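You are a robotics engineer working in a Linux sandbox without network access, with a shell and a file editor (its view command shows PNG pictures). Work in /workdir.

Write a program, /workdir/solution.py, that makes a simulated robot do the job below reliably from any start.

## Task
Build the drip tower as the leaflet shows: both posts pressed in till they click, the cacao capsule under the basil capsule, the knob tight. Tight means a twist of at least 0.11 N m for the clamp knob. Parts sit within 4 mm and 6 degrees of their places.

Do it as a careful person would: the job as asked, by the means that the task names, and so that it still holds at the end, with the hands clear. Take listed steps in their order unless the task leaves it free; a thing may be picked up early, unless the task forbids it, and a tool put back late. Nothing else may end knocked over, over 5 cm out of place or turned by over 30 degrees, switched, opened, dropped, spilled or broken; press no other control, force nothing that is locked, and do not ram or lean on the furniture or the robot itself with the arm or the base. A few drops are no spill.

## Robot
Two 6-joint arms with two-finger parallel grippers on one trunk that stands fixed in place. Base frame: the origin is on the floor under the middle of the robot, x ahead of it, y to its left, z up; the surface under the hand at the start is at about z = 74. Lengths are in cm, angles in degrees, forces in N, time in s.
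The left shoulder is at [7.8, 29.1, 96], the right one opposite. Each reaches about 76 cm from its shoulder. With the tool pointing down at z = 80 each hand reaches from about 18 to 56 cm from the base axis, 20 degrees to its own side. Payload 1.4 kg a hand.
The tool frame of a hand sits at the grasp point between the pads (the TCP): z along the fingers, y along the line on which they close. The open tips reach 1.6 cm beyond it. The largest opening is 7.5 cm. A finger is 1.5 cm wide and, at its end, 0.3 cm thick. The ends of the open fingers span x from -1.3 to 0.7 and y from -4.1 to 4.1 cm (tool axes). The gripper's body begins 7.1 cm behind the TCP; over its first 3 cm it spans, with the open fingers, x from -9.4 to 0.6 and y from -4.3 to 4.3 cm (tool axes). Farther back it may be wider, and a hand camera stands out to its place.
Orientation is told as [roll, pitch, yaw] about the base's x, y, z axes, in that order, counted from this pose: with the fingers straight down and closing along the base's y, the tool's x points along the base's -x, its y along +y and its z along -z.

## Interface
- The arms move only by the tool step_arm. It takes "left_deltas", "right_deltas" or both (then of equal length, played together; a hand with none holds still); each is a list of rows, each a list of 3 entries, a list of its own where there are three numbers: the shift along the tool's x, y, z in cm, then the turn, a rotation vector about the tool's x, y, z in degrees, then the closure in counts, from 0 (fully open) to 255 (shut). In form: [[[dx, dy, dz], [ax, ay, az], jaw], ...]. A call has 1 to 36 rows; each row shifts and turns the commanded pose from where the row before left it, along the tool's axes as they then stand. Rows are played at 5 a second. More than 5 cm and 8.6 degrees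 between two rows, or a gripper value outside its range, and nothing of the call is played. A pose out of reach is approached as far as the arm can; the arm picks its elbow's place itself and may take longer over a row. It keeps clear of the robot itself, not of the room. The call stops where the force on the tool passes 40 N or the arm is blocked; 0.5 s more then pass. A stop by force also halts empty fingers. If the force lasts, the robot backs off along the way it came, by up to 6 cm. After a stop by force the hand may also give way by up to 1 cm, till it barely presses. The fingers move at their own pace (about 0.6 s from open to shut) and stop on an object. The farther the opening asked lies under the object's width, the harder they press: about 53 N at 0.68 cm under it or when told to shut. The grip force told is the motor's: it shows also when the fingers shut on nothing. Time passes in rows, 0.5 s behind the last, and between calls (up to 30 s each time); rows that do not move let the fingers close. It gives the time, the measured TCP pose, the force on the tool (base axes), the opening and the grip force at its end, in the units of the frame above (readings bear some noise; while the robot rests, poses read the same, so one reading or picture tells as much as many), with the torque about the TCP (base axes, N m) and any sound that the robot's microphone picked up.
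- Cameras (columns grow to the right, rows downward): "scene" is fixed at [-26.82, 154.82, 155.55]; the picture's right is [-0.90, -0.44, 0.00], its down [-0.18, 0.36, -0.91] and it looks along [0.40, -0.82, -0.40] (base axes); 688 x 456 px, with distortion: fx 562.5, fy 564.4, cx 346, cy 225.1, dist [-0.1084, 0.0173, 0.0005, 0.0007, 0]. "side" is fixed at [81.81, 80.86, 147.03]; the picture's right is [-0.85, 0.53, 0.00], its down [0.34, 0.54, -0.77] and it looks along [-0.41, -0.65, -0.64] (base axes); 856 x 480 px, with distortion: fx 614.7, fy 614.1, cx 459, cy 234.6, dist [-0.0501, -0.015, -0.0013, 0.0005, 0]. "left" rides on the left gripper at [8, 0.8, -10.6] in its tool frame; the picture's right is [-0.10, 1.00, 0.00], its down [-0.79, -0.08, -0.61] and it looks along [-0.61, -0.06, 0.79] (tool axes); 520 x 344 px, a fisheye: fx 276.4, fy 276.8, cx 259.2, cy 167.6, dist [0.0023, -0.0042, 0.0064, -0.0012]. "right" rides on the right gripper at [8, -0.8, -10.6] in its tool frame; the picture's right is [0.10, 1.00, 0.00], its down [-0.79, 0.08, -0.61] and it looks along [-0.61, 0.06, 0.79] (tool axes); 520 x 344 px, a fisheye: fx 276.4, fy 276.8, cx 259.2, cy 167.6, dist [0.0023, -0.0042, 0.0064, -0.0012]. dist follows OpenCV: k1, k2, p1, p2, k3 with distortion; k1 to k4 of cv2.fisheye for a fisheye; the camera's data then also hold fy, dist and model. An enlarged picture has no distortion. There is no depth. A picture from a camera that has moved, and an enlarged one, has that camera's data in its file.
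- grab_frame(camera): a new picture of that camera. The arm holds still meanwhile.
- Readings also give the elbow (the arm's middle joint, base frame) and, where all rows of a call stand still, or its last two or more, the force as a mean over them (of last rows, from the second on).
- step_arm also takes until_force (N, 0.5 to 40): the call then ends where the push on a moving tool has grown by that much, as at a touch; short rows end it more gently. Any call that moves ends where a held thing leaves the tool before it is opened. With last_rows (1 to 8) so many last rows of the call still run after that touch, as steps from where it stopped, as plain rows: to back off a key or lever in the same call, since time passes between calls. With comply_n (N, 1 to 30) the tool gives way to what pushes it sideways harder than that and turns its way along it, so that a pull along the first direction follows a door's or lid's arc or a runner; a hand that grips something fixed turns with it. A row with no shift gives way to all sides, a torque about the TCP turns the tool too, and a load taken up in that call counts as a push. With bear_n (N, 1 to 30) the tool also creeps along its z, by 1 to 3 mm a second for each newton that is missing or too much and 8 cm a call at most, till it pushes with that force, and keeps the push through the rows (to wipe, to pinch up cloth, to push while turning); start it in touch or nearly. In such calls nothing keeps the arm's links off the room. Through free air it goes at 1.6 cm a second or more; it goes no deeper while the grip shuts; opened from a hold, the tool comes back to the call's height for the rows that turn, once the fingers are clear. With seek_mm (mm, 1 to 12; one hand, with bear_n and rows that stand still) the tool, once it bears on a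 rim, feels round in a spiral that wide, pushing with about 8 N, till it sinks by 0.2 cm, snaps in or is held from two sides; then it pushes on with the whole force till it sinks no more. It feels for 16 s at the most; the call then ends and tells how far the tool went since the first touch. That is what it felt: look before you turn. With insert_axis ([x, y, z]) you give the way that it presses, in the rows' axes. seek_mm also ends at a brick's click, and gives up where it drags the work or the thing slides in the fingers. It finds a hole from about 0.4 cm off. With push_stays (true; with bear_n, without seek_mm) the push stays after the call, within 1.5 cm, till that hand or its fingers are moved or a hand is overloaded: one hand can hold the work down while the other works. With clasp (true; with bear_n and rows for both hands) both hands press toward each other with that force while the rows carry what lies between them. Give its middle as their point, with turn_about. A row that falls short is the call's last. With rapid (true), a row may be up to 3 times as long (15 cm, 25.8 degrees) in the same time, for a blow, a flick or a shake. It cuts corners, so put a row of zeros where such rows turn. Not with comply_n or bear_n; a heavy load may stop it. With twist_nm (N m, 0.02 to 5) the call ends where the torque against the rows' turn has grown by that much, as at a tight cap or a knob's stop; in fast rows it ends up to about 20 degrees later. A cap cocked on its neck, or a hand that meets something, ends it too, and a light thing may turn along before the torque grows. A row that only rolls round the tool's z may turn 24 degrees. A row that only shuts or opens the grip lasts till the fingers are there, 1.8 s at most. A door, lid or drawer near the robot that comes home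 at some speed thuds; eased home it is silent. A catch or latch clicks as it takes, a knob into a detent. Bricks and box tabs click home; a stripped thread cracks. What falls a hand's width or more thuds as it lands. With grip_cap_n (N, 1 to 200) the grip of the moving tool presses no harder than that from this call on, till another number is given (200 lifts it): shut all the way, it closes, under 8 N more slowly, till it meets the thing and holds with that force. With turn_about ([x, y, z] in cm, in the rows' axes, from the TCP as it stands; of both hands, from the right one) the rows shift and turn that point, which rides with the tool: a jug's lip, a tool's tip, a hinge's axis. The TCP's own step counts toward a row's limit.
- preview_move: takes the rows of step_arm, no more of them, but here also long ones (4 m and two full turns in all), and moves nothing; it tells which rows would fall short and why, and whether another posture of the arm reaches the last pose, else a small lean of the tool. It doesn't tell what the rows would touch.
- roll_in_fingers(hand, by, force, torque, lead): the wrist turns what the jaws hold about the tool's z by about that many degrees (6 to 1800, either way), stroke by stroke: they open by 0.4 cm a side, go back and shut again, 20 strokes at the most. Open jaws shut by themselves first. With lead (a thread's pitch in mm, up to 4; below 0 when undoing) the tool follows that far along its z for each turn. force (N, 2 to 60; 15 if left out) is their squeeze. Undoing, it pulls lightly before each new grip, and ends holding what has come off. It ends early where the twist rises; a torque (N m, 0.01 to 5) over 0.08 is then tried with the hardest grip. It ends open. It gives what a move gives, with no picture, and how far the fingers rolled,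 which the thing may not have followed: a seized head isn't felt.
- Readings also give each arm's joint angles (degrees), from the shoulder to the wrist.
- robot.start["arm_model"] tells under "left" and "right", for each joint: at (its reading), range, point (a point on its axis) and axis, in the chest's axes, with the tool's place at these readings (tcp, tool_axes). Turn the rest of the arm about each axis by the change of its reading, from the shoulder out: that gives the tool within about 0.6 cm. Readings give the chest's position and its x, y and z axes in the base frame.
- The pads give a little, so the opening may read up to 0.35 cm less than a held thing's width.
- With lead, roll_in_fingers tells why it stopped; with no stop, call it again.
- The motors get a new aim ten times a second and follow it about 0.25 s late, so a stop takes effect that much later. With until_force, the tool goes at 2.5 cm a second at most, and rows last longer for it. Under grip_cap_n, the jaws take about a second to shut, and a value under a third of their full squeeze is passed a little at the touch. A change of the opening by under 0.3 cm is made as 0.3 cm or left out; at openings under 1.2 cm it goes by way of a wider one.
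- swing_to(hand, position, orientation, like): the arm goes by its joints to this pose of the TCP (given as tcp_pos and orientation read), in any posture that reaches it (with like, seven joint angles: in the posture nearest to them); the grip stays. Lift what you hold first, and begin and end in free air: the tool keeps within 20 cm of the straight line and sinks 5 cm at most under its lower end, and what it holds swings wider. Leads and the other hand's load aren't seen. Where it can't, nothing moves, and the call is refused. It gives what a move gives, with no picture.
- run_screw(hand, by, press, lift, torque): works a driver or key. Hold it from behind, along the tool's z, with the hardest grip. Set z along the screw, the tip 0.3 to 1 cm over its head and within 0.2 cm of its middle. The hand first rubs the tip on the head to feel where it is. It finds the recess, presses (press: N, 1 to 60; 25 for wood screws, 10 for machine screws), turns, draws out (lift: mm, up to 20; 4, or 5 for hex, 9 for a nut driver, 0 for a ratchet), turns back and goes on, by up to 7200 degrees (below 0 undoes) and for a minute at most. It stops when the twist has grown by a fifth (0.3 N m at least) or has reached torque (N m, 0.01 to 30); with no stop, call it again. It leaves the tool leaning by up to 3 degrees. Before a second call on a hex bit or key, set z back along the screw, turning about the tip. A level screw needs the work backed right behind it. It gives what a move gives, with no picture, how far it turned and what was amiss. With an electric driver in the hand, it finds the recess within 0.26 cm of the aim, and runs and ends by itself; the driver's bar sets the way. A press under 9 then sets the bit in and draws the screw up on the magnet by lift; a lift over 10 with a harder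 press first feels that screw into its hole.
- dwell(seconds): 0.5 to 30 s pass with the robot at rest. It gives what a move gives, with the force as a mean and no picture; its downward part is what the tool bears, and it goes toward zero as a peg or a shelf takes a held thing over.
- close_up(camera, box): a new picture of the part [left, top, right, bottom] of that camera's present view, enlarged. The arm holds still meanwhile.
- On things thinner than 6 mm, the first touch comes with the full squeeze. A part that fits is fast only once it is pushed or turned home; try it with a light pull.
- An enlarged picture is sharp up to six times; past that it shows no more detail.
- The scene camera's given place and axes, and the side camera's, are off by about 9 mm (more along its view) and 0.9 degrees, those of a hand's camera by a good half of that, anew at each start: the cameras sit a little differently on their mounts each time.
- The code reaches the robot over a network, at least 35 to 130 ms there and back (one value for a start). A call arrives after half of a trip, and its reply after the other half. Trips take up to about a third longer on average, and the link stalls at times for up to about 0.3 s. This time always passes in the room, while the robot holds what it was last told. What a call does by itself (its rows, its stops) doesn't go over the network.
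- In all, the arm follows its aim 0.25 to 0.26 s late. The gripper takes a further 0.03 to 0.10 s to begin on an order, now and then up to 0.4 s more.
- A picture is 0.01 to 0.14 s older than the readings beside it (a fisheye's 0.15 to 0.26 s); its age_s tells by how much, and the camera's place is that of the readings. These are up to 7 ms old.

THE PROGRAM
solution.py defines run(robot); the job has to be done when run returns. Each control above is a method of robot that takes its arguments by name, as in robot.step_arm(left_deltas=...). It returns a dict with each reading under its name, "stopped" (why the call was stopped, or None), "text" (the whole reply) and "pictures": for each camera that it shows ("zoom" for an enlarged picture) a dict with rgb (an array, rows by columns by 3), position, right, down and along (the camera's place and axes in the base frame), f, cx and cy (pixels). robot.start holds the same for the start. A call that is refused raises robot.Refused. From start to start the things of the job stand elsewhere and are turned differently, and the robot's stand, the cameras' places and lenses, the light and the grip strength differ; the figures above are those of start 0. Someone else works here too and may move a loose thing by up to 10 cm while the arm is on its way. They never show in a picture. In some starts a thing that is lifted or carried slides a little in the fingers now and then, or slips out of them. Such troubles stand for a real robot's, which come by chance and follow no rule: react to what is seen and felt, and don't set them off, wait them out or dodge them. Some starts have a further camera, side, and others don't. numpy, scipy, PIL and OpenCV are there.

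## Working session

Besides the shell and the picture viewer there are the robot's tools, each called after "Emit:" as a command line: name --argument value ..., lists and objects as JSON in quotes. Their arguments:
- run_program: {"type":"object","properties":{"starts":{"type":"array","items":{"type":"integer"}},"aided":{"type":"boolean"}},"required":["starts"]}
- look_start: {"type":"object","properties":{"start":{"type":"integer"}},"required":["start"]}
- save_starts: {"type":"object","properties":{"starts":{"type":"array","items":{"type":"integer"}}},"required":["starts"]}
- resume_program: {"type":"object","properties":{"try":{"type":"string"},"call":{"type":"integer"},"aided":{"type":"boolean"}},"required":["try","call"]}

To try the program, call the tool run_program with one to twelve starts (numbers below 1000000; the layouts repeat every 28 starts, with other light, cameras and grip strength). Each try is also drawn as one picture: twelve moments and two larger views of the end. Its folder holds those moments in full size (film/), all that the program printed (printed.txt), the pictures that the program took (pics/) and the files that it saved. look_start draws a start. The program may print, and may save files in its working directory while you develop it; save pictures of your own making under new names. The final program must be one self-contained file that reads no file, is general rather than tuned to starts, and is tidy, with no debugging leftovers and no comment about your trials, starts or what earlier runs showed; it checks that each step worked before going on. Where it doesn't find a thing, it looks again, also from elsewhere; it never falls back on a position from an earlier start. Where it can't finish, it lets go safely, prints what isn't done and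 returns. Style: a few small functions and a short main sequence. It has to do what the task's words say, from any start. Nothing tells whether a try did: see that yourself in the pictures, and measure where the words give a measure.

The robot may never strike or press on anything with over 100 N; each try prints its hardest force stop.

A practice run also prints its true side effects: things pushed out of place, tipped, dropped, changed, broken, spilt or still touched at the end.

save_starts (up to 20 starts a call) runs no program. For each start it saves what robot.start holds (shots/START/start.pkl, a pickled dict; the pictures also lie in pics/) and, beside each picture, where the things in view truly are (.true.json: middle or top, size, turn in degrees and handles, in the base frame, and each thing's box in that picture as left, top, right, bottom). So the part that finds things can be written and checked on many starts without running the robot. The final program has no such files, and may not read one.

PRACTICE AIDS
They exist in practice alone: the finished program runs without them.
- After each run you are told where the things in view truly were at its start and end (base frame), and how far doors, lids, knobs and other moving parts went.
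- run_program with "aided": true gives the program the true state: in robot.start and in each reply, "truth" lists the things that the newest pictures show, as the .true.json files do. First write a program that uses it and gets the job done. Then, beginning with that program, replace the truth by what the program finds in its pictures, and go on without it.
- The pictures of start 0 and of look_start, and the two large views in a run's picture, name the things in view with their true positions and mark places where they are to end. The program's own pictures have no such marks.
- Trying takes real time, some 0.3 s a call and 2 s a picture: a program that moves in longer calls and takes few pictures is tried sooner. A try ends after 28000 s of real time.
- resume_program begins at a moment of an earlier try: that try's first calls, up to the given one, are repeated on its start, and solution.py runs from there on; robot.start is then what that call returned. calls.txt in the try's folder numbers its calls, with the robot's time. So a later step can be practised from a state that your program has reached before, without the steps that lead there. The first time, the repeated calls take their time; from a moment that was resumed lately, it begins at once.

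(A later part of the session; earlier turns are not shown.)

Emit:
run_program --starts '[3,5,6,8,13,15,16,17,18]' --aided true

```text
start 3: the program ran to its end; ended at 1961 s after 1583 calls; force stops 0; side effects: none; picture: runs/030_start3/film.png
truly, at the start (base frame, cm): tower base middle [43.7, 1.6, 75.5], turned -82.0 degrees; small flask middle [24.2, 20.0, 77.2], turned 64.0 degrees; drip funnel middle [45.3, 17.5, 79.1], turned -89.0 degrees; small ring arm middle [32.4, -45.8, 74.8], turned -97.0 degrees; large ring arm middle [56.8, -11.8, 74.8], turned 91.0 degrees; infusion glass middle [55.8, 33.5, 77.4], turned 1.0 degrees; stem filter middle [60.7, 47.6, 77.6], turned 109.0 degrees; cacao capsule middle [25.6, -11.2, 75.1], turned 74.0 degrees; basil capsule middle [24.9, -20.5, 75.1], turned -169.0 degrees; drip spreader middle [25.0, -2.1, 74.8], turned -58.0 degrees; rum reservoir middle [33.6, 39.9, 77.7], turned -46.0 degrees; reservoir lid middle [57.0, 18.7, 74.8], turned -157.0 degrees; valve needle middle [47.7, -31.4, 78.5], turned -90.0 degrees; long post middle [47.8, -18.3, 84.0], turned -90.0 degrees; short post middle [47.7, -24.8, 83.0], turned -90.0 degrees; clamp knob middle [29.6, -28.8, 75.3], turned 176.0 degrees
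truly, at the end (base frame, cm): tower base middle [40.2, 0.8, 75.5], turned -164.0 degrees; small flask middle [37.0, -0.1, 79.6], turned 22.0 degrees; drip funnel middle [37.1, -0.1, 83.5], turned -47.0 degrees; small ring arm middle [40.1, 0.8, 89.2], turned -164.0 degrees; large ring arm middle [56.8, -11.8, 74.8], turned 91.0 degrees; infusion glass middle [55.8, 33.5, 77.4], turned 1.0 degrees; stem filter middle [60.7, 47.6, 77.6], turned 109.0 degrees; cacao capsule middle [25.6, -11.2, 75.1], turned 74.0 degrees; basil capsule middle [24.9, -20.5, 75.1], turned -169.0 degrees; drip spreader middle [25.0, -2.1, 74.8], turned -58.0 degrees; rum reservoir middle [33.6, 39.9, 77.7], turned -46.0 degrees; reservoir lid middle [57.0, 18.7, 74.8], turned -157.0 degrees; valve needle middle [47.7, -31.4, 78.5], turned -90.0 degrees; long post middle [45.1, 2.2, 82.5], turned -74.0 degrees; short post middle [41.3, -43.2, 75.4], turned 90.0 degrees; clamp knob middle [29.6, -28.8, 75.3], turned 176.0 degrees
drip funnel: injected drop
short post: injected drop
ended: Trouble('the short post could not be built in')
4 built; calls 1583 wall 2135 cpu 178 MB 502

start 5: the program ran to its end; ended at 2037 s after 1242 calls; force stops 0; side effects: none; picture: runs/030_start5/film.png
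truly, at the start (base frame, cm): tower base middle [55.0, 5.7, 75.5], turned 102.0 degrees; small flask middle [30.2, 33.8, 77.2], turned 179.0 degrees; drip funnel middle [54.8, 23.1, 79.1], turned -90.0 degrees; small ring arm middle [32.4, -25.8, 74.8], turned 85.0 degrees; large ring arm middle [49.3, -20.7, 74.8], turned 119.0 degrees; infusion glass middle [66.8, 34.3, 77.4], turned 119.0 degrees; stem filter middle [41.5, 30.5, 77.6], turned 22.0 degrees; cacao capsule middle [54.9, -45.1, 75.1], turned -77.0 degrees; basil capsule middle [49.8, -35.2, 75.1], turned -30.0 degrees; drip spreader middle [37.4, 15.5, 74.8], turned -161.0 degrees; rum reservoir middle [39.1, 49.5, 77.4], turned -23.0 degrees; reservoir lid middle [42.1, 53.3, 74.8], turned 15.0 degrees; valve needle middle [61.9, -26.4, 78.5], turned -109.0 degrees; long post middle [66.1, -13.9, 84.0], turned -109.0 degrees; short post middle [64.0, -20.1, 83.0], turned -109.0 degrees; clamp knob middle [40.3, -34.3, 75.3], turned -121.0 degrees
truly, at the end (base frame, cm): tower base middle [39.5, -4.0, 75.5], turned 172.0 degrees; small flask middle [36.1, -3.5, 79.6], turned 127.0 degrees; drip funnel middle [36.2, -3.6, 83.5], turned -127.0 degrees; small ring arm middle [39.3, -4.0, 89.3], turned 173.0 degrees; large ring arm middle [39.2, -3.9, 99.3], turned 172.0 degrees; infusion glass middle [36.1, -3.7, 89.5], turned 71.0 degrees; stem filter middle [36.0, -3.7, 91.0], turned -19.0 degrees; cacao capsule middle [36.0, -3.6, 88.9], turned -29.0 degrees; basil capsule middle [36.0, -3.6, 91.0], turned 25.0 degrees; drip spreader middle [36.1, -3.6, 93.1], turned 173.0 degrees; rum reservoir middle [36.2, -3.5, 100.0], turned -29.0 degrees; reservoir lid middle [36.2, -3.5, 103.9],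 turned -68.0 degrees; valve needle middle [36.2, -3.5, 102.3], turned -67.0 degrees; long post middle [44.5, -4.6, 82.5], turned 83.0 degrees; short post middle [44.5, -4.6, 94.7], turned -97.0 degrees; clamp knob middle [44.5, -4.6, 101.4], turned 111.0 degrees
long post: injected drop
stem filter: injected drop
clamp knob: injected drop
clamp knob: the clamp knob is not where it was
finished
15 built; calls 1242 wall 2997 cpu 171 MB 497

start 6: the program ran to its end; ended at 2481 s after 1637 calls; force stops 0; side effects: none; picture: runs/030_start6/film.png
truly, at the start (base frame, cm): tower base middle [49.3, 10.6, 75.5], turned 176.0 degrees; small flask middle [48.0, -5.3, 77.2], turned 1.0 degrees; drip funnel middle [52.6, 23.1, 79.1], turned -106.0 degrees; small ring arm middle [38.1, -20.5, 74.8], turned 86.0 degrees; large ring arm middle [25.1, -9.0, 74.8], turned -89.0 degrees; infusion glass middle [61.3, 25.1, 77.4], turned 133.0 degrees; stem filter middle [47.0, 52.0, 77.6], turned 76.0 degrees; cacao capsule middle [65.2, -15.7, 75.1], turned -34.0 degrees; basil capsule middle [56.5, -36.3, 75.1], turned 47.0 degrees; drip spreader middle [33.8, 25.9, 74.8], turned 87.0 degrees; rum reservoir middle [36.4, 38.3, 77.7], turned -156.0 degrees; reservoir lid middle [29.0, 17.3, 74.8], turned -176.0 degrees; valve needle middle [49.8, -27.1, 78.5], turned -106.0 degrees; long post middle [53.2, -14.4, 84.0], turned -106.0 degrees; short post middle [51.5, -20.7, 83.0], turned -106.0 degrees; clamp knob middle [38.3, -1.8, 75.3], turned 175.0 degrees
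truly, at the end (base frame, cm): tower base middle [39.9, 0.1, 75.5], turned -179.0 degrees; small flask middle [36.3, 0.1, 79.6], turned 132.0 degrees; drip funnel middle [36.4, 0.2, 83.5], turned -149.0 degrees; small ring arm middle [39.7, 0.1, 89.3], turned -178.0 degrees; large ring arm middle [39.6, 0.1, 99.3], turned -178.0 degrees; infusion glass middle [36.4, 0.0, 89.5], turned 89.0 degrees; stem filter middle [36.3, 0.0, 91.0], turned -2.0 degrees; cacao capsule middle [36.3, -0.1, 88.9], turned -1.0 degrees; basil capsule middle [36.2, -0.1, 91.0], turned 98.0 degrees; drip spreader middle [36.3, -0.1, 93.1], turned 61.0 degrees; rum reservoir middle [22.6, -53.5, 75.2], turned -130.0 degrees; reservoir lid middle [30.4, 16.5, 74.8], turned -72.0 degrees; valve needle middle [49.8, -27.1, 78.5], turned -106.0 degrees; long post middle [44.9, 0.2, 82.5], turned -88.0 degrees; short post middle [44.9, 0.2, 94.7], turned -88.0 degrees; clamp knob middle [44.9, 0.2, 101.4], turned 142.0 degrees
small flask: injected drop
basil capsule: injected drop
rum reservoir: the rum reservoir is not where it was
rum reservoir: the rum reservoir cannot be found
rum reservoir: the rum reservoir cannot be found
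rum reservoir: the rum reservoir is wedged, and must not be forced
rum reservoir: the rum reservoir cannot be found
rum reservoir: the rum reservoir cannot be found
rum reservoir: the rum reservoir is wedged, and must not be forced
rum reservoir: the rum reservoir is wedged, and must not be forced
rum reservoir: the rum reservoir is wedged, and must not be forced
ended: Trouble('the rum reservoir could not be built in')
12 built; calls 1637 wall 8188 cpu 452 MB 531

start 8: the program ran to its end; ended at 1425 s after 996 calls; force stops 0; side effects: none; picture: runs/030_start8/film.png
truly, at the start (base frame, cm): tower base middle [56.4, -2.9, 75.5], turned -180.0 degrees; small flask middle [33.2, 7.8, 77.2], turned 162.0 degrees; drip funnel middle [59.3, 10.4, 79.1], turned -82.0 degrees; small ring arm middle [31.4, -18.7, 74.8], turned 98.0 degrees; large ring arm middle [45.3, -28.9, 74.8], turned 162.0 degrees; infusion glass middle [41.6, 29.2, 77.4], turned -125.0 degrees; stem filter middle [38.6, -4.7, 77.6], turned -45.0 degrees; cacao capsule middle [67.5, -19.3, 75.1], turned -169.0 degrees; basil capsule middle [39.8, -43.7, 75.1], turned -144.0 degrees; drip spreader middle [46.0, 9.9, 74.8], turned -157.0 degrees; rum reservoir middle [54.3, 41.4, 77.7], turned -37.0 degrees; reservoir lid middle [43.1, 18.8, 74.8], turned 151.0 degrees; valve needle middle [58.2, -37.6, 78.5], turned -90.0 degrees; long post middle [58.2, -24.5, 84.0], turned -90.0 degrees; short post middle [58.2, -31.0, 83.0], turned -90.0 degrees; clamp knob middle [50.8, -18.1, 75.3], turned -56.0 degrees
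truly, at the end (base frame, cm): tower base middle [40.5, -4.2, 75.5], turned -177.0 degrees; small flask middle [37.2, -4.4, 79.6], turned 149.0 degrees; drip funnel middle [37.3, -4.4, 83.5], turned 103.0 degrees; small ring arm middle [40.4, -4.2, 89.3], turned -177.0 degrees; large ring arm middle [45.3, -28.9, 74.8], turned 162.0 degrees; infusion glass middle [37.1, -4.4, 89.5], turned 178.0 degrees; stem filter middle [46.2, 27.0, 75.2], turned -3.0 degrees; cacao capsule middle [67.5, -19.3, 75.1], turned -169.0 degrees; basil capsule middle [39.8, -43.7, 75.1], turned -144.0 degrees; drip spreader middle [46.0, 9.9, 74.8], turned -157.0 degrees; rum reservoir middle [54.3, 41.4, 77.7], turned -37.0 degrees; reservoir lid middle [43.1, 18.8, 74.8], turned 151.0 degrees; valve needle middle [58.2, -37.6, 78.5], turned -90.0 degrees; long post middle [45.5, -4.0, 82.5], turned -87.0 degrees; short post middle [45.5, -4.0, 94.7], turned -86.0 degrees; clamp knob middle [50.8, -18.1, 75.3], turned -56.0 degrees
drip funnel: injected drop
drip funnel: the drip funnel cannot be found
drip funnel: the drip funnel is not where it was
drip funnel: the drip funnel cannot be found
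stem filter: injected drop
stem filter: the stem filter cannot be taken from where it is
stem filter: the stem filter cannot be taken from where it is
stem filter: the stem filter cannot be taken from where it is
stem filter: the stem filter cannot be taken from where it is
stem filter: the stem filter cannot be taken from where it is
stem filter: the stem filter cannot be taken from where it is
stem filter: the stem filter cannot be taken from where it is
stem filter: the stem filter cannot be taken from where it is
ended: Trouble('the stem filter could not be built in')
6 built; calls 996 wall 1738 cpu 194 MB 530

start 13: the program ran to its end; ended at 1911 s after 1179 calls; force stops 0; side effects: none; picture: runs/030_start13/film.png
truly, at the start (base frame, cm): tower base middle [47.2, 6.9, 75.5], turned 98.0 degrees; small flask middle [36.5, 24.5, 77.2], turned -155.0 degrees; drip funnel middle [65.8, 10.8, 79.1], turned -83.0 degrees; small ring arm middle [42.8, -17.9, 74.8], turned -171.0 degrees; large ring arm middle [43.6, -29.9, 74.8], turned 167.0 degrees; infusion glass middle [72.9, 17.5, 77.4], turned -13.0 degrees; stem filter middle [34.5, 4.3, 77.6], turned -127.0 degrees; cacao capsule middle [49.4, -44.5, 75.1], turned 132.0 degrees; basil capsule middle [69.0, -43.7, 75.1], turned -156.0 degrees; drip spreader middle [43.3, 36.1, 74.8], turned 54.0 degrees; rum reservoir middle [49.8, 30.0, 77.3], turned -88.0 degrees; reservoir lid middle [33.6, 14.5, 74.8], turned 56.0 degrees; valve needle middle [60.1, -38.0, 78.5], turned -91.0 degrees; long post middle [60.4, -24.9, 84.0], turned -91.0 degrees; short post middle [60.3, -31.4, 83.0], turned -91.0 degrees; clamp knob middle [42.8, -41.4, 75.3], turned -19.0 degrees
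truly, at the end (base frame, cm): tower base middle [39.3, -1.9, 75.5], turned 166.0 degrees; small flask middle [36.0, -1.0, 79.6], turned 174.0 degrees; drip funnel middle [36.1, -1.0, 83.5], turned -105.0 degrees; small ring arm middle [39.1, -1.8, 89.3], turned 166.0 degrees; large ring arm middle [38.9, -1.8, 99.3], turned 165.0 degrees; infusion glass middle [35.9, -1.0, 89.5], turned -44.0 degrees; stem filter middle [35.9, -1.1, 91.0], turned -122.0 degrees; cacao capsule middle [35.9, -1.1, 88.9], turned -169.0 degrees; basil capsule middle [35.8, -1.1, 91.0], turned -126.0 degrees; drip spreader middle [36.0, -1.0, 93.1], turned 38.0 degrees; rum reservoir middle [36.0, -1.0, 100.0], turned 36.0 degrees; reservoir lid middle [35.9, -1.1, 103.9], turned 52.0 degrees; valve needle middle [35.9, -1.1, 102.3], turned -30.0 degrees; long post middle [44.1, -3.1, 82.5], turned 76.0 degrees; short post middle [44.1, -3.1, 94.7], turned -14.0 degrees; clamp knob middle [44.1, -3.1, 101.4], turned 53.0 degrees
long post: injected drop
basil capsule: the basil capsule is not where it was
clamp knob: injected drop
reservoir lid: injected drop
finished
15 built; calls 1179 wall 2994 cpu 207 MB 510

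start 15: the program ran to its end; ended at 1201 s after 738 calls; force stops 0; side effects: none; picture: runs/030_start15/film.png
truly, at the start (base frame, cm): tower base middle [52.0, 2.2, 75.5], turned 75.0 degrees; small flask middle [31.1, 28.7, 77.2], turned 66.0 degrees; drip funnel middle [57.2, 23.0, 79.1], turned -90.0 degrees; small ring arm middle [33.0, -12.6, 74.8], turned 154.0 degrees; large ring arm middle [47.1, -18.8, 74.8], turned -100.0 degrees; infusion glass middle [66.3, 44.6, 77.4], turned -47.0 degrees; stem filter middle [65.5, 8.3, 77.6], turned -115.0 degrees; cacao capsule middle [51.1, -34.0, 75.1], turned -57.0 degrees; basil capsule middle [35.3, -28.5, 75.1], turned 25.0 degrees; drip spreader middle [43.8, 40.2, 74.8], turned 26.0 degrees; rum reservoir middle [47.0, 28.7, 77.7], turned 128.0 degrees; reservoir lid middle [35.0, 9.7, 74.8], turned 95.0 degrees; valve needle middle [66.8, -17.6, 78.5], turned -86.0 degrees; long post middle [65.9, -4.6, 84.0], turned -86.0 degrees; short post middle [66.3, -11.1, 83.0], turned -86.0 degrees; clamp knob middle [30.1, -35.5, 75.3], turned 148.0 degrees
truly, at the end (base frame, cm): tower base middle [38.9, 0.4, 75.5], turned 164.0 degrees; small flask middle [31.1, 28.7, 77.2], turned 66.0 degrees; drip funnel middle [57.2, 23.0, 79.1], turned -90.0 degrees; small ring arm middle [33.0, -12.6, 74.8], turned 154.0 degrees; large ring arm middle [47.1, -18.8, 74.8], turned -100.0 degrees; infusion glass middle [66.3, 44.6, 77.4], turned -47.0 degrees; stem filter middle [65.5, 8.3, 77.6], turned -115.0 degrees; cacao capsule middle [51.1, -34.0, 75.1], turned -57.0 degrees; basil capsule middle [35.3, -28.5, 75.1], turned 25.0 degrees; drip spreader middle [43.8, 40.2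, 74.8], turned 26.0 degrees; rum reservoir middle [47.0, 28.7, 77.7], turned 128.0 degrees; reservoir lid middle [36.1, 19.9, 74.8], turned 110.0 degrees; valve needle middle [66.8, -17.6, 78.5], turned -86.0 degrees; long post middle [65.9, -4.6, 84.0], turned -86.0 degrees; short post middle [66.3, -11.1, 83.0], turned -86.0 degrees; clamp knob middle [30.1, -35.5, 75.3], turned 148.0 degrees
ended: Trouble('the small flask could not be built in')
0 built; calls 738 wall 1388 cpu 171 MB 526

start 16: the program ran to its end; ended at 1751 s after 1194 calls; force stops 0; side effects: none; picture: runs/030_start16/film.png
truly, at the start (base frame, cm): tower base middle [46.9, 14.9, 75.5], turned -85.0 degrees; small flask middle [28.9, 10.3, 77.2], turned 117.0 degrees; drip funnel middle [50.0, 37.0, 79.1], turned -94.0 degrees; small ring arm middle [30.6, -13.6, 74.8], turned -91.0 degrees; large ring arm middle [42.4, -5.8, 74.8], turned 108.0 degrees; infusion glass middle [61.7, 31.0, 77.4], turned -25.0 degrees; stem filter middle [21.8, 40.2, 77.6], turned 145.0 degrees; cacao capsule middle [61.2, 5.1, 75.1], turned -7.0 degrees; basil capsule middle [36.0, -33.2, 75.1], turned -88.0 degrees; drip spreader middle [35.9, 54.8, 74.8], turned -169.0 degrees; rum reservoir middle [31.9, 43.0, 77.7], turned -63.0 degrees; reservoir lid middle [30.0, 32.3, 74.8], turned -92.0 degrees; valve needle middle [54.1, -17.6, 78.5], turned -87.0 degrees; long post middle [53.3, -4.5, 84.0], turned -87.0 degrees; short post middle [53.7, -11.0, 83.0], turned -87.0 degrees; clamp knob middle [26.9, -28.5, 75.3], turned -28.0 degrees
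truly, at the end (base frame, cm): tower base middle [36.6, -3.5, 75.5], turned -171.0 degrees; small flask middle [33.1, -4.2, 79.6], turned 97.0 degrees; drip funnel middle [33.2, -4.2, 83.5], turned -156.0 degrees; small ring arm middle [40.0, -19.9, 74.8], turned -179.0 degrees; large ring arm middle [51.9, -32.0, 74.8], turned -180.0 degrees; infusion glass middle [61.7, 31.0, 77.4], turned -25.0 degrees; stem filter middle [21.8, 40.2, 77.6], turned 145.0 degrees; cacao capsule middle [61.2, 5.1, 75.1], turned -7.0 degrees; basil capsule middle [36.0, -33.2, 75.1], turned -88.0 degrees; drip spreader middle [35.9, 54.8, 74.8], turned -169.0 degrees; rum reservoir middle [31.9, 43.0, 77.7], turned -63.0 degrees; reservoir lid middle [30.0, 32.3, 74.8], turned -92.0 degrees; valve needle middle [54.1, -17.6, 78.5], turned -87.0 degrees; long post middle [43.8, -10.9, 77.4], turned 99.0 degrees; short post middle [53.7, -11.0, 83.0], turned -87.0 degrees; clamp knob middle [26.9, -28.5, 75.3], turned -28.0 degrees
long post: injected drop
long post: the long post cannot be found
long post: the long post cannot be found
long post: the long post cannot be found
long post: the long post cannot be found
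long post: the long post cannot be found
long post: the long post cannot be found
long post: the long post cannot be found
long post: the long post cannot be found
ended: Trouble('the long post could not be built in')
2 built; calls 1194 wall 2289 cpu 605 MB 503

start 17: the program ran to its end; ended at 1860 s after 1312 calls; force stops 0; side effects: none; picture: runs/030_start17/film.png
truly, at the start (base frame, cm): tower base middle [41.1, 6.1, 75.5], turned -49.0 degrees; small flask middle [24.8, 11.4, 77.2], turned -102.0 degrees; drip funnel middle [57.9, 24.5, 79.1], turned -84.0 degrees; small ring arm middle [27.2, -15.3, 74.8], turned -74.0 degrees; large ring arm middle [45.1, -17.7, 74.8], turned -49.0 degrees; infusion glass middle [59.2, 2.6, 77.4], turned 131.0 degrees; stem filter middle [37.1, 45.6, 77.6], turned 84.0 degrees; cacao capsule middle [49.6, -36.7, 75.1], turned -76.0 degrees; basil capsule middle [38.9, -41.1, 75.1], turned -148.0 degrees; drip spreader middle [44.8, 47.8, 74.8], turned 27.0 degrees; rum reservoir middle [34.5, 31.3, 77.7], turned 99.0 degrees; reservoir lid middle [36.4, 23.0, 74.8], turned 5.0 degrees; valve needle middle [59.6, -25.1, 78.5], turned -88.0 degrees; long post middle [59.2, -12.0, 84.0], turned -88.0 degrees; short post middle [59.3, -18.5, 83.0], turned -88.0 degrees; clamp knob middle [34.8, -30.3, 75.3], turned 75.0 degrees
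truly, at the end (base frame, cm): tower base middle [39.0, -0.3, 75.5], turned -165.0 degrees; small flask middle [35.8, -1.1, 79.6], turned -145.0 degrees; drip funnel middle [35.8, -1.1, 83.5], turned -61.0 degrees; small ring arm middle [38.8, -0.3, 89.2], turned -165.0 degrees; large ring arm middle [45.1, -17.7, 74.8], turned -49.0 degrees; infusion glass middle [59.2, 2.6, 77.4], turned 131.0 degrees; stem filter middle [37.1, 45.6, 77.6], turned 84.0 degrees; cacao capsule middle [49.6, -36.7, 75.1], turned -76.0 degrees; basil capsule middle [38.9, -41.1, 75.1], turned -148.0 degrees; drip spreader middle [44.8, 47.8, 74.8], turned 27.0 degrees; rum reservoir middle [34.5, 31.3, 77.7], turned 99.0 degrees; reservoir lid middle [36.4, 23.0, 74.8], turned 5.0 degrees; valve needle middle [59.5, -25.1, 78.5], turned -88.0 degrees; long post middle [43.8, 1.0, 82.5], turned -75.0 degrees; short post middle [60.8, -10.9, 79.9], turned 9.0 degrees; clamp knob middle [34.8, -30.3, 75.3], turned 75.0 degrees
drip funnel: injected drop
short post: injected drop
short post: the short post cannot be found
short post: the short post cannot be found
short post: the short post cannot be found
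short post: the short post cannot be found
short post: the short post cannot be found
short post: the short post cannot be found
short post: the short post cannot be found
short post: the short post cannot be found
ended: Trouble('the short post could not be built in')
4 built; calls 1312 wall 2441 cpu 612 MB 504

start 18: the program ran to its end; ended at 1899 s after 1156 calls; force stops 0; side effects: none; picture: runs/030_start18/film.png
truly, at the start (base frame, cm): tower base middle [53.1, 0.2, 75.5], turned -105.0 degrees; small flask middle [53.7, 23.5, 77.2], turned 6.0 degrees; drip funnel middle [67.2, 19.5, 79.1], turned -87.0 degrees; small ring arm middle [31.9, -28.6, 74.8], turned -69.0 degrees; large ring arm middle [45.3, -25.0, 74.8], turned -76.0 degrees; infusion glass middle [68.2, 5.8, 77.4], turned -73.0 degrees; stem filter middle [29.7, 9.4, 77.6], turned 139.0 degrees; cacao capsule middle [32.4, -2.6, 75.1], turned 153.0 degrees; basil capsule middle [33.3, -42.4, 75.1], turned -157.0 degrees; drip spreader middle [33.3, 38.6, 74.8], turned 93.0 degrees; rum reservoir middle [57.9, 38.9, 77.7], turned -118.0 degrees; reservoir lid middle [52.0, 43.1, 74.8], turned 13.0 degrees; valve needle middle [56.3, -31.7, 78.5], turned -117.0 degrees; long post middle [62.1, -20.0, 84.0], turned -117.0 degrees; short post middle [59.2, -25.8, 83.0], turned -117.0 degrees; clamp knob middle [34.8, -14.2, 75.3], turned -100.0 degrees
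truly, at the end (base frame, cm): tower base middle [39.8, -2.5, 75.5], turned -174.0 degrees; small flask middle [36.4, -2.9, 79.6], turned -36.0 degrees; drip funnel middle [36.5, -2.9, 83.5], turned -114.0 degrees; small ring arm middle [39.6, -2.6, 89.3], turned -174.0 degrees; large ring arm middle [39.4, -2.7, 99.3], turned -173.0 degrees; infusion glass middle [36.3, -3.0, 89.5], turned -113.0 degrees; stem filter middle [36.3, -3.0, 91.0], turned 95.0 degrees; cacao capsule middle [36.3, -3.0, 88.9], turned 174.0 degrees; basil capsule middle [36.3, -3.0, 91.0], turned -77.0 degrees; drip spreader middle [36.4, -3.0, 93.1], turned 36.0 degrees; rum reservoir middle [36.3, -3.0, 100.0], turned 174.0 degrees; reservoir lid middle [36.4, -3.1, 103.9], turned -49.0 degrees; valve needle middle [36.4, -3.1, 102.3], turned -69.0 degrees; long post middle [44.7, -2.0, 82.5], turned -84.0 degrees; short post middle [44.7, -2.0, 94.7], turned -83.0 degrees; clamp knob middle [44.7, -2.0, 101.4], turned -112.0 degrees
small flask: injected drop
stem filter: injected drop
clamp knob: injected drop
reservoir lid: injected drop
finished
15 built; calls 1156 wall 2855 cpu 119 MB 526
```

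```bash
cd /workdir
W=200 dev/lg 030_start15 90 300 | grep -v " push" | head -70
```

```text
 94 missing [] leaning []
 94 advance small flask
 94 set_aside reservoir lid
 94 take reservoir lid left tilt15 cost1.0
 97 look left lid:.93/67
 100 look left lid:.92/75
 106 look left lid:.89/71 base:.95/13
 106 held w 5.7 f 16.2 [.02 .09 .27 -.48 -.15 -.15]
 106 put_down left
 109 look left lid:.90/73
 114 lowered to .02 [.02 .02] true [36.1, 19.9, 74.8] yaw110.0 tilt0 z[74.0, 75.6]
 114 let_go left 5.70
 119 look left lid:.91/70
 120 advance small flask
 120 drag tower base left tilt10 cost1.0
 123 look left base:.89/163 filt:.91/60 post:.97/42 post:.90/67 arm:.94/19 rack:.94/59
 152 let_go left 2.80
 157 look left base:.77/177 arm:.92/145 arm:.93/56
 157 base [39.77 -.74] 158 wanted [39.38 -.53 169.08] true [39.3, .2, 75.5] yaw159.0 tilt0 z[74.0, 77.0]
 158 advance small flask
 158 drag tower base left tilt10 cost1.0
 161 look left base:.88/192 arm:.94/159 arm:.93/83
 172 let_go left 2.80
 177 look left base:.84/174 arm:.95/164 arm:.90/143
 177 base [39.43 -.67] 162 wanted [39.38 -.53 169.08] true [39.0, .3, 75.5] yaw163.0 tilt0 z[74.0, 77.0]
 178 advance small flask
 178 drag tower base left tilt10 cost1.0
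 181 look left base:.87/195 arm:.94/164 arm:.91/124
 190 let_go left 2.80
 195 look left base:.85/199 arm:.95/165 arm:.90/133
 195 base [39.33 -.62] 163 wanted [39.38 -.53 169.08] true [38.9, .3, 75.5] yaw164.0 tilt0 z[74.0, 77.0]
 196 advance small flask
 196 drag tower base left tilt10 cost1.0
 199 look left base:.88/193 arm:.94/158 arm:.92/121
 205 let_go left 2.80
 210 look left base:.84/203 arm:.95/158 arm:.91/134
 210 base [39.32 -.62] 163 wanted [39.38 -.53 169.08] true [38.9, .3, 75.5] yaw164.0 tilt0 z[74.0, 77.0]
 211 advance small flask
 211 drag tower base left tilt10 cost1.0
 214 look left base:.88/194 arm:.93/167 arm:.93/125
 220 let_go left 2.80
 225 look left base:.86/199 arm:.95/162 arm:.91/131
 225 base [39.34 -.63] 163 wanted [39.38 -.53 169.08] true [38.9, .3, 75.5] yaw164.0 tilt0 z[74.0, 77.0]
 226 advance small flask
 226 drag tower base left tilt10 cost1.0
 229 look left base:.86/194 arm:.94/163 arm:.92/116
 235 let_go left 2.80
 240 look left base:.87/198 arm:.95/162 arm:.90/132
 240 base [39.33 -.62] 163 wanted [39.38 -.53 169.08] true [38.9, .3, 75.5] yaw164.0 tilt0 z[74.0, 77.0]
 241 advance small flask
 241 drag tower base left tilt10 cost1.0
 244 look left base:.87/193 arm:.94/163 arm:.92/128
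 250 let_go left 2.80
 255 look left base:.85/202 arm:.95/159 arm:.92/127
 255 base [39.34 -.61] 163 wanted [39.38 -.53 169.08] true [38.9, .3, 75.5] yaw164.0 tilt0 z[74.0, 77.0]
 256 advance small flask
 256 drag tower base left tilt10 cost1.0
 259 look left base:.86/193 arm:.94/164 arm:.92/127
 265 let_go left 2.80
 270 look left base:.84/200 arm:.95/163 arm:.91/139
 270 base [39.34 -.62] 163 wanted [39.38 -.53 169.08] true [38.9, .3, 75.5] yaw164.0 tilt0 z[74.0, 77.0]
 271 advance small flask
 271 drag tower base left tilt10 cost1.0
 274 look left base:.86/193 arm:.93/166 arm:.92/131
 280 let_go left 2.80
 285 look left base:.86/199 arm:.95/166 arm:.90/132
 285 base [39.33 -.62] 163 wanted [39.38 -.53 169.08] true [38.9, .4, 75.5] yaw164.0 tilt0 z[74.0, 77.0]
 286 advance small flask
 286 drag tower base left tilt10 cost1.0
 289 look left base:.87/193 arm:.93/166 arm:.92/124
```

```bash
cd /workdir; W=200 dev/lg 030_start3 | grep -E "advance|take|put_down|set_aside|DROPPED|lies|missing|!!|lowered" | sed -n '12,60p'
```

```text
 189 advance drip funnel
 205 missing [('drip funnel', .61, array([53., -8., 74.]))] leaning []
 221 missing [('drip funnel', .64, array([62., 8., 75.]))] leaning []
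 284 missing [] leaning [('drip funnel', 52)]
 284 advance drip funnel
 284 take drip funnel left tilt40 cost2.8
 322 lowered to -.03 [.2 -.09] true [37.1, -.1, 83.6] yaw-47.0 tilt1 z[82.0, 85.2]
 329 advance drip funnel
 329 advance long post
 329 take long post right tilt20 cost1.5
 371 lowered to .16 [-.06 .06] true [45.1, 2.1, 82.6] yaw-74.0 tilt0 z[75.0, 90.2]
 378 advance long post
 399 advance small ring arm
 399 set_aside small ring arm
 399 take small ring arm right tilt10 cost1.8
 412 put_down right
 420 lowered to -.07 [-.07 .05] true [41.0, -42.9, 74.8] yaw-180.0 tilt1 z[74.0, 75.7]
 426 advance small ring arm
 426 take small ring arm right tilt25 cost1.7
 463 lowered to -.04 [-.02 .02] true [40.1, .7, 89.3] yaw-164.0 tilt1 z[88.4, 90.1]
 470 advance small ring arm
 470 advance short post
 470 take short post right tilt35 cost2.1
 485 DROPPED short post [45.64 -10.19 89.4]
 487 lies [[47.0, -10.1, 76.9], 113, -178.0]
 487 !! Stopped injected drop
 492 advance short post
 508 missing [('short post', .46, array([62., -12., 80.]))] leaning []
 581 missing [] leaning [('short post', 113)]
 581 advance short post
 581 set_aside short post
 581 take short post right tilt120 cost1.9
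 594 put_down right
 602 lowered to .05 [-.14 .08] true [40.9, -43.1, 77.0] yaw90.0 tilt114 z[73.1, 80.9]
 609 advance short post
 609 set_aside short post
 609 take short post right tilt90 cost1.7
 622 put_down right
 630 lowered to -.10 [-. -.] true [41.1, -43.1, 75.5] yaw90.0 tilt91 z[74.0, 76.9]
 636 advance short post
 636 set_aside short post
 636 take short post right tilt80 cost2.5
 649 put_down right
 657 lowered to -.08 [-.02 .06] true [41.2, -43.1, 75.5] yaw90.0 tilt90 z[74.0, 76.9]
 663 advance short post
 663 set_aside short post
 663 take short post right tilt110 cost4.3
 676 put_down right
 684 lowered to -.11 [.17 .03] true [41.3, -43.1, 75.4] yaw90.0 tilt90 z[74.0, 76.9]
```

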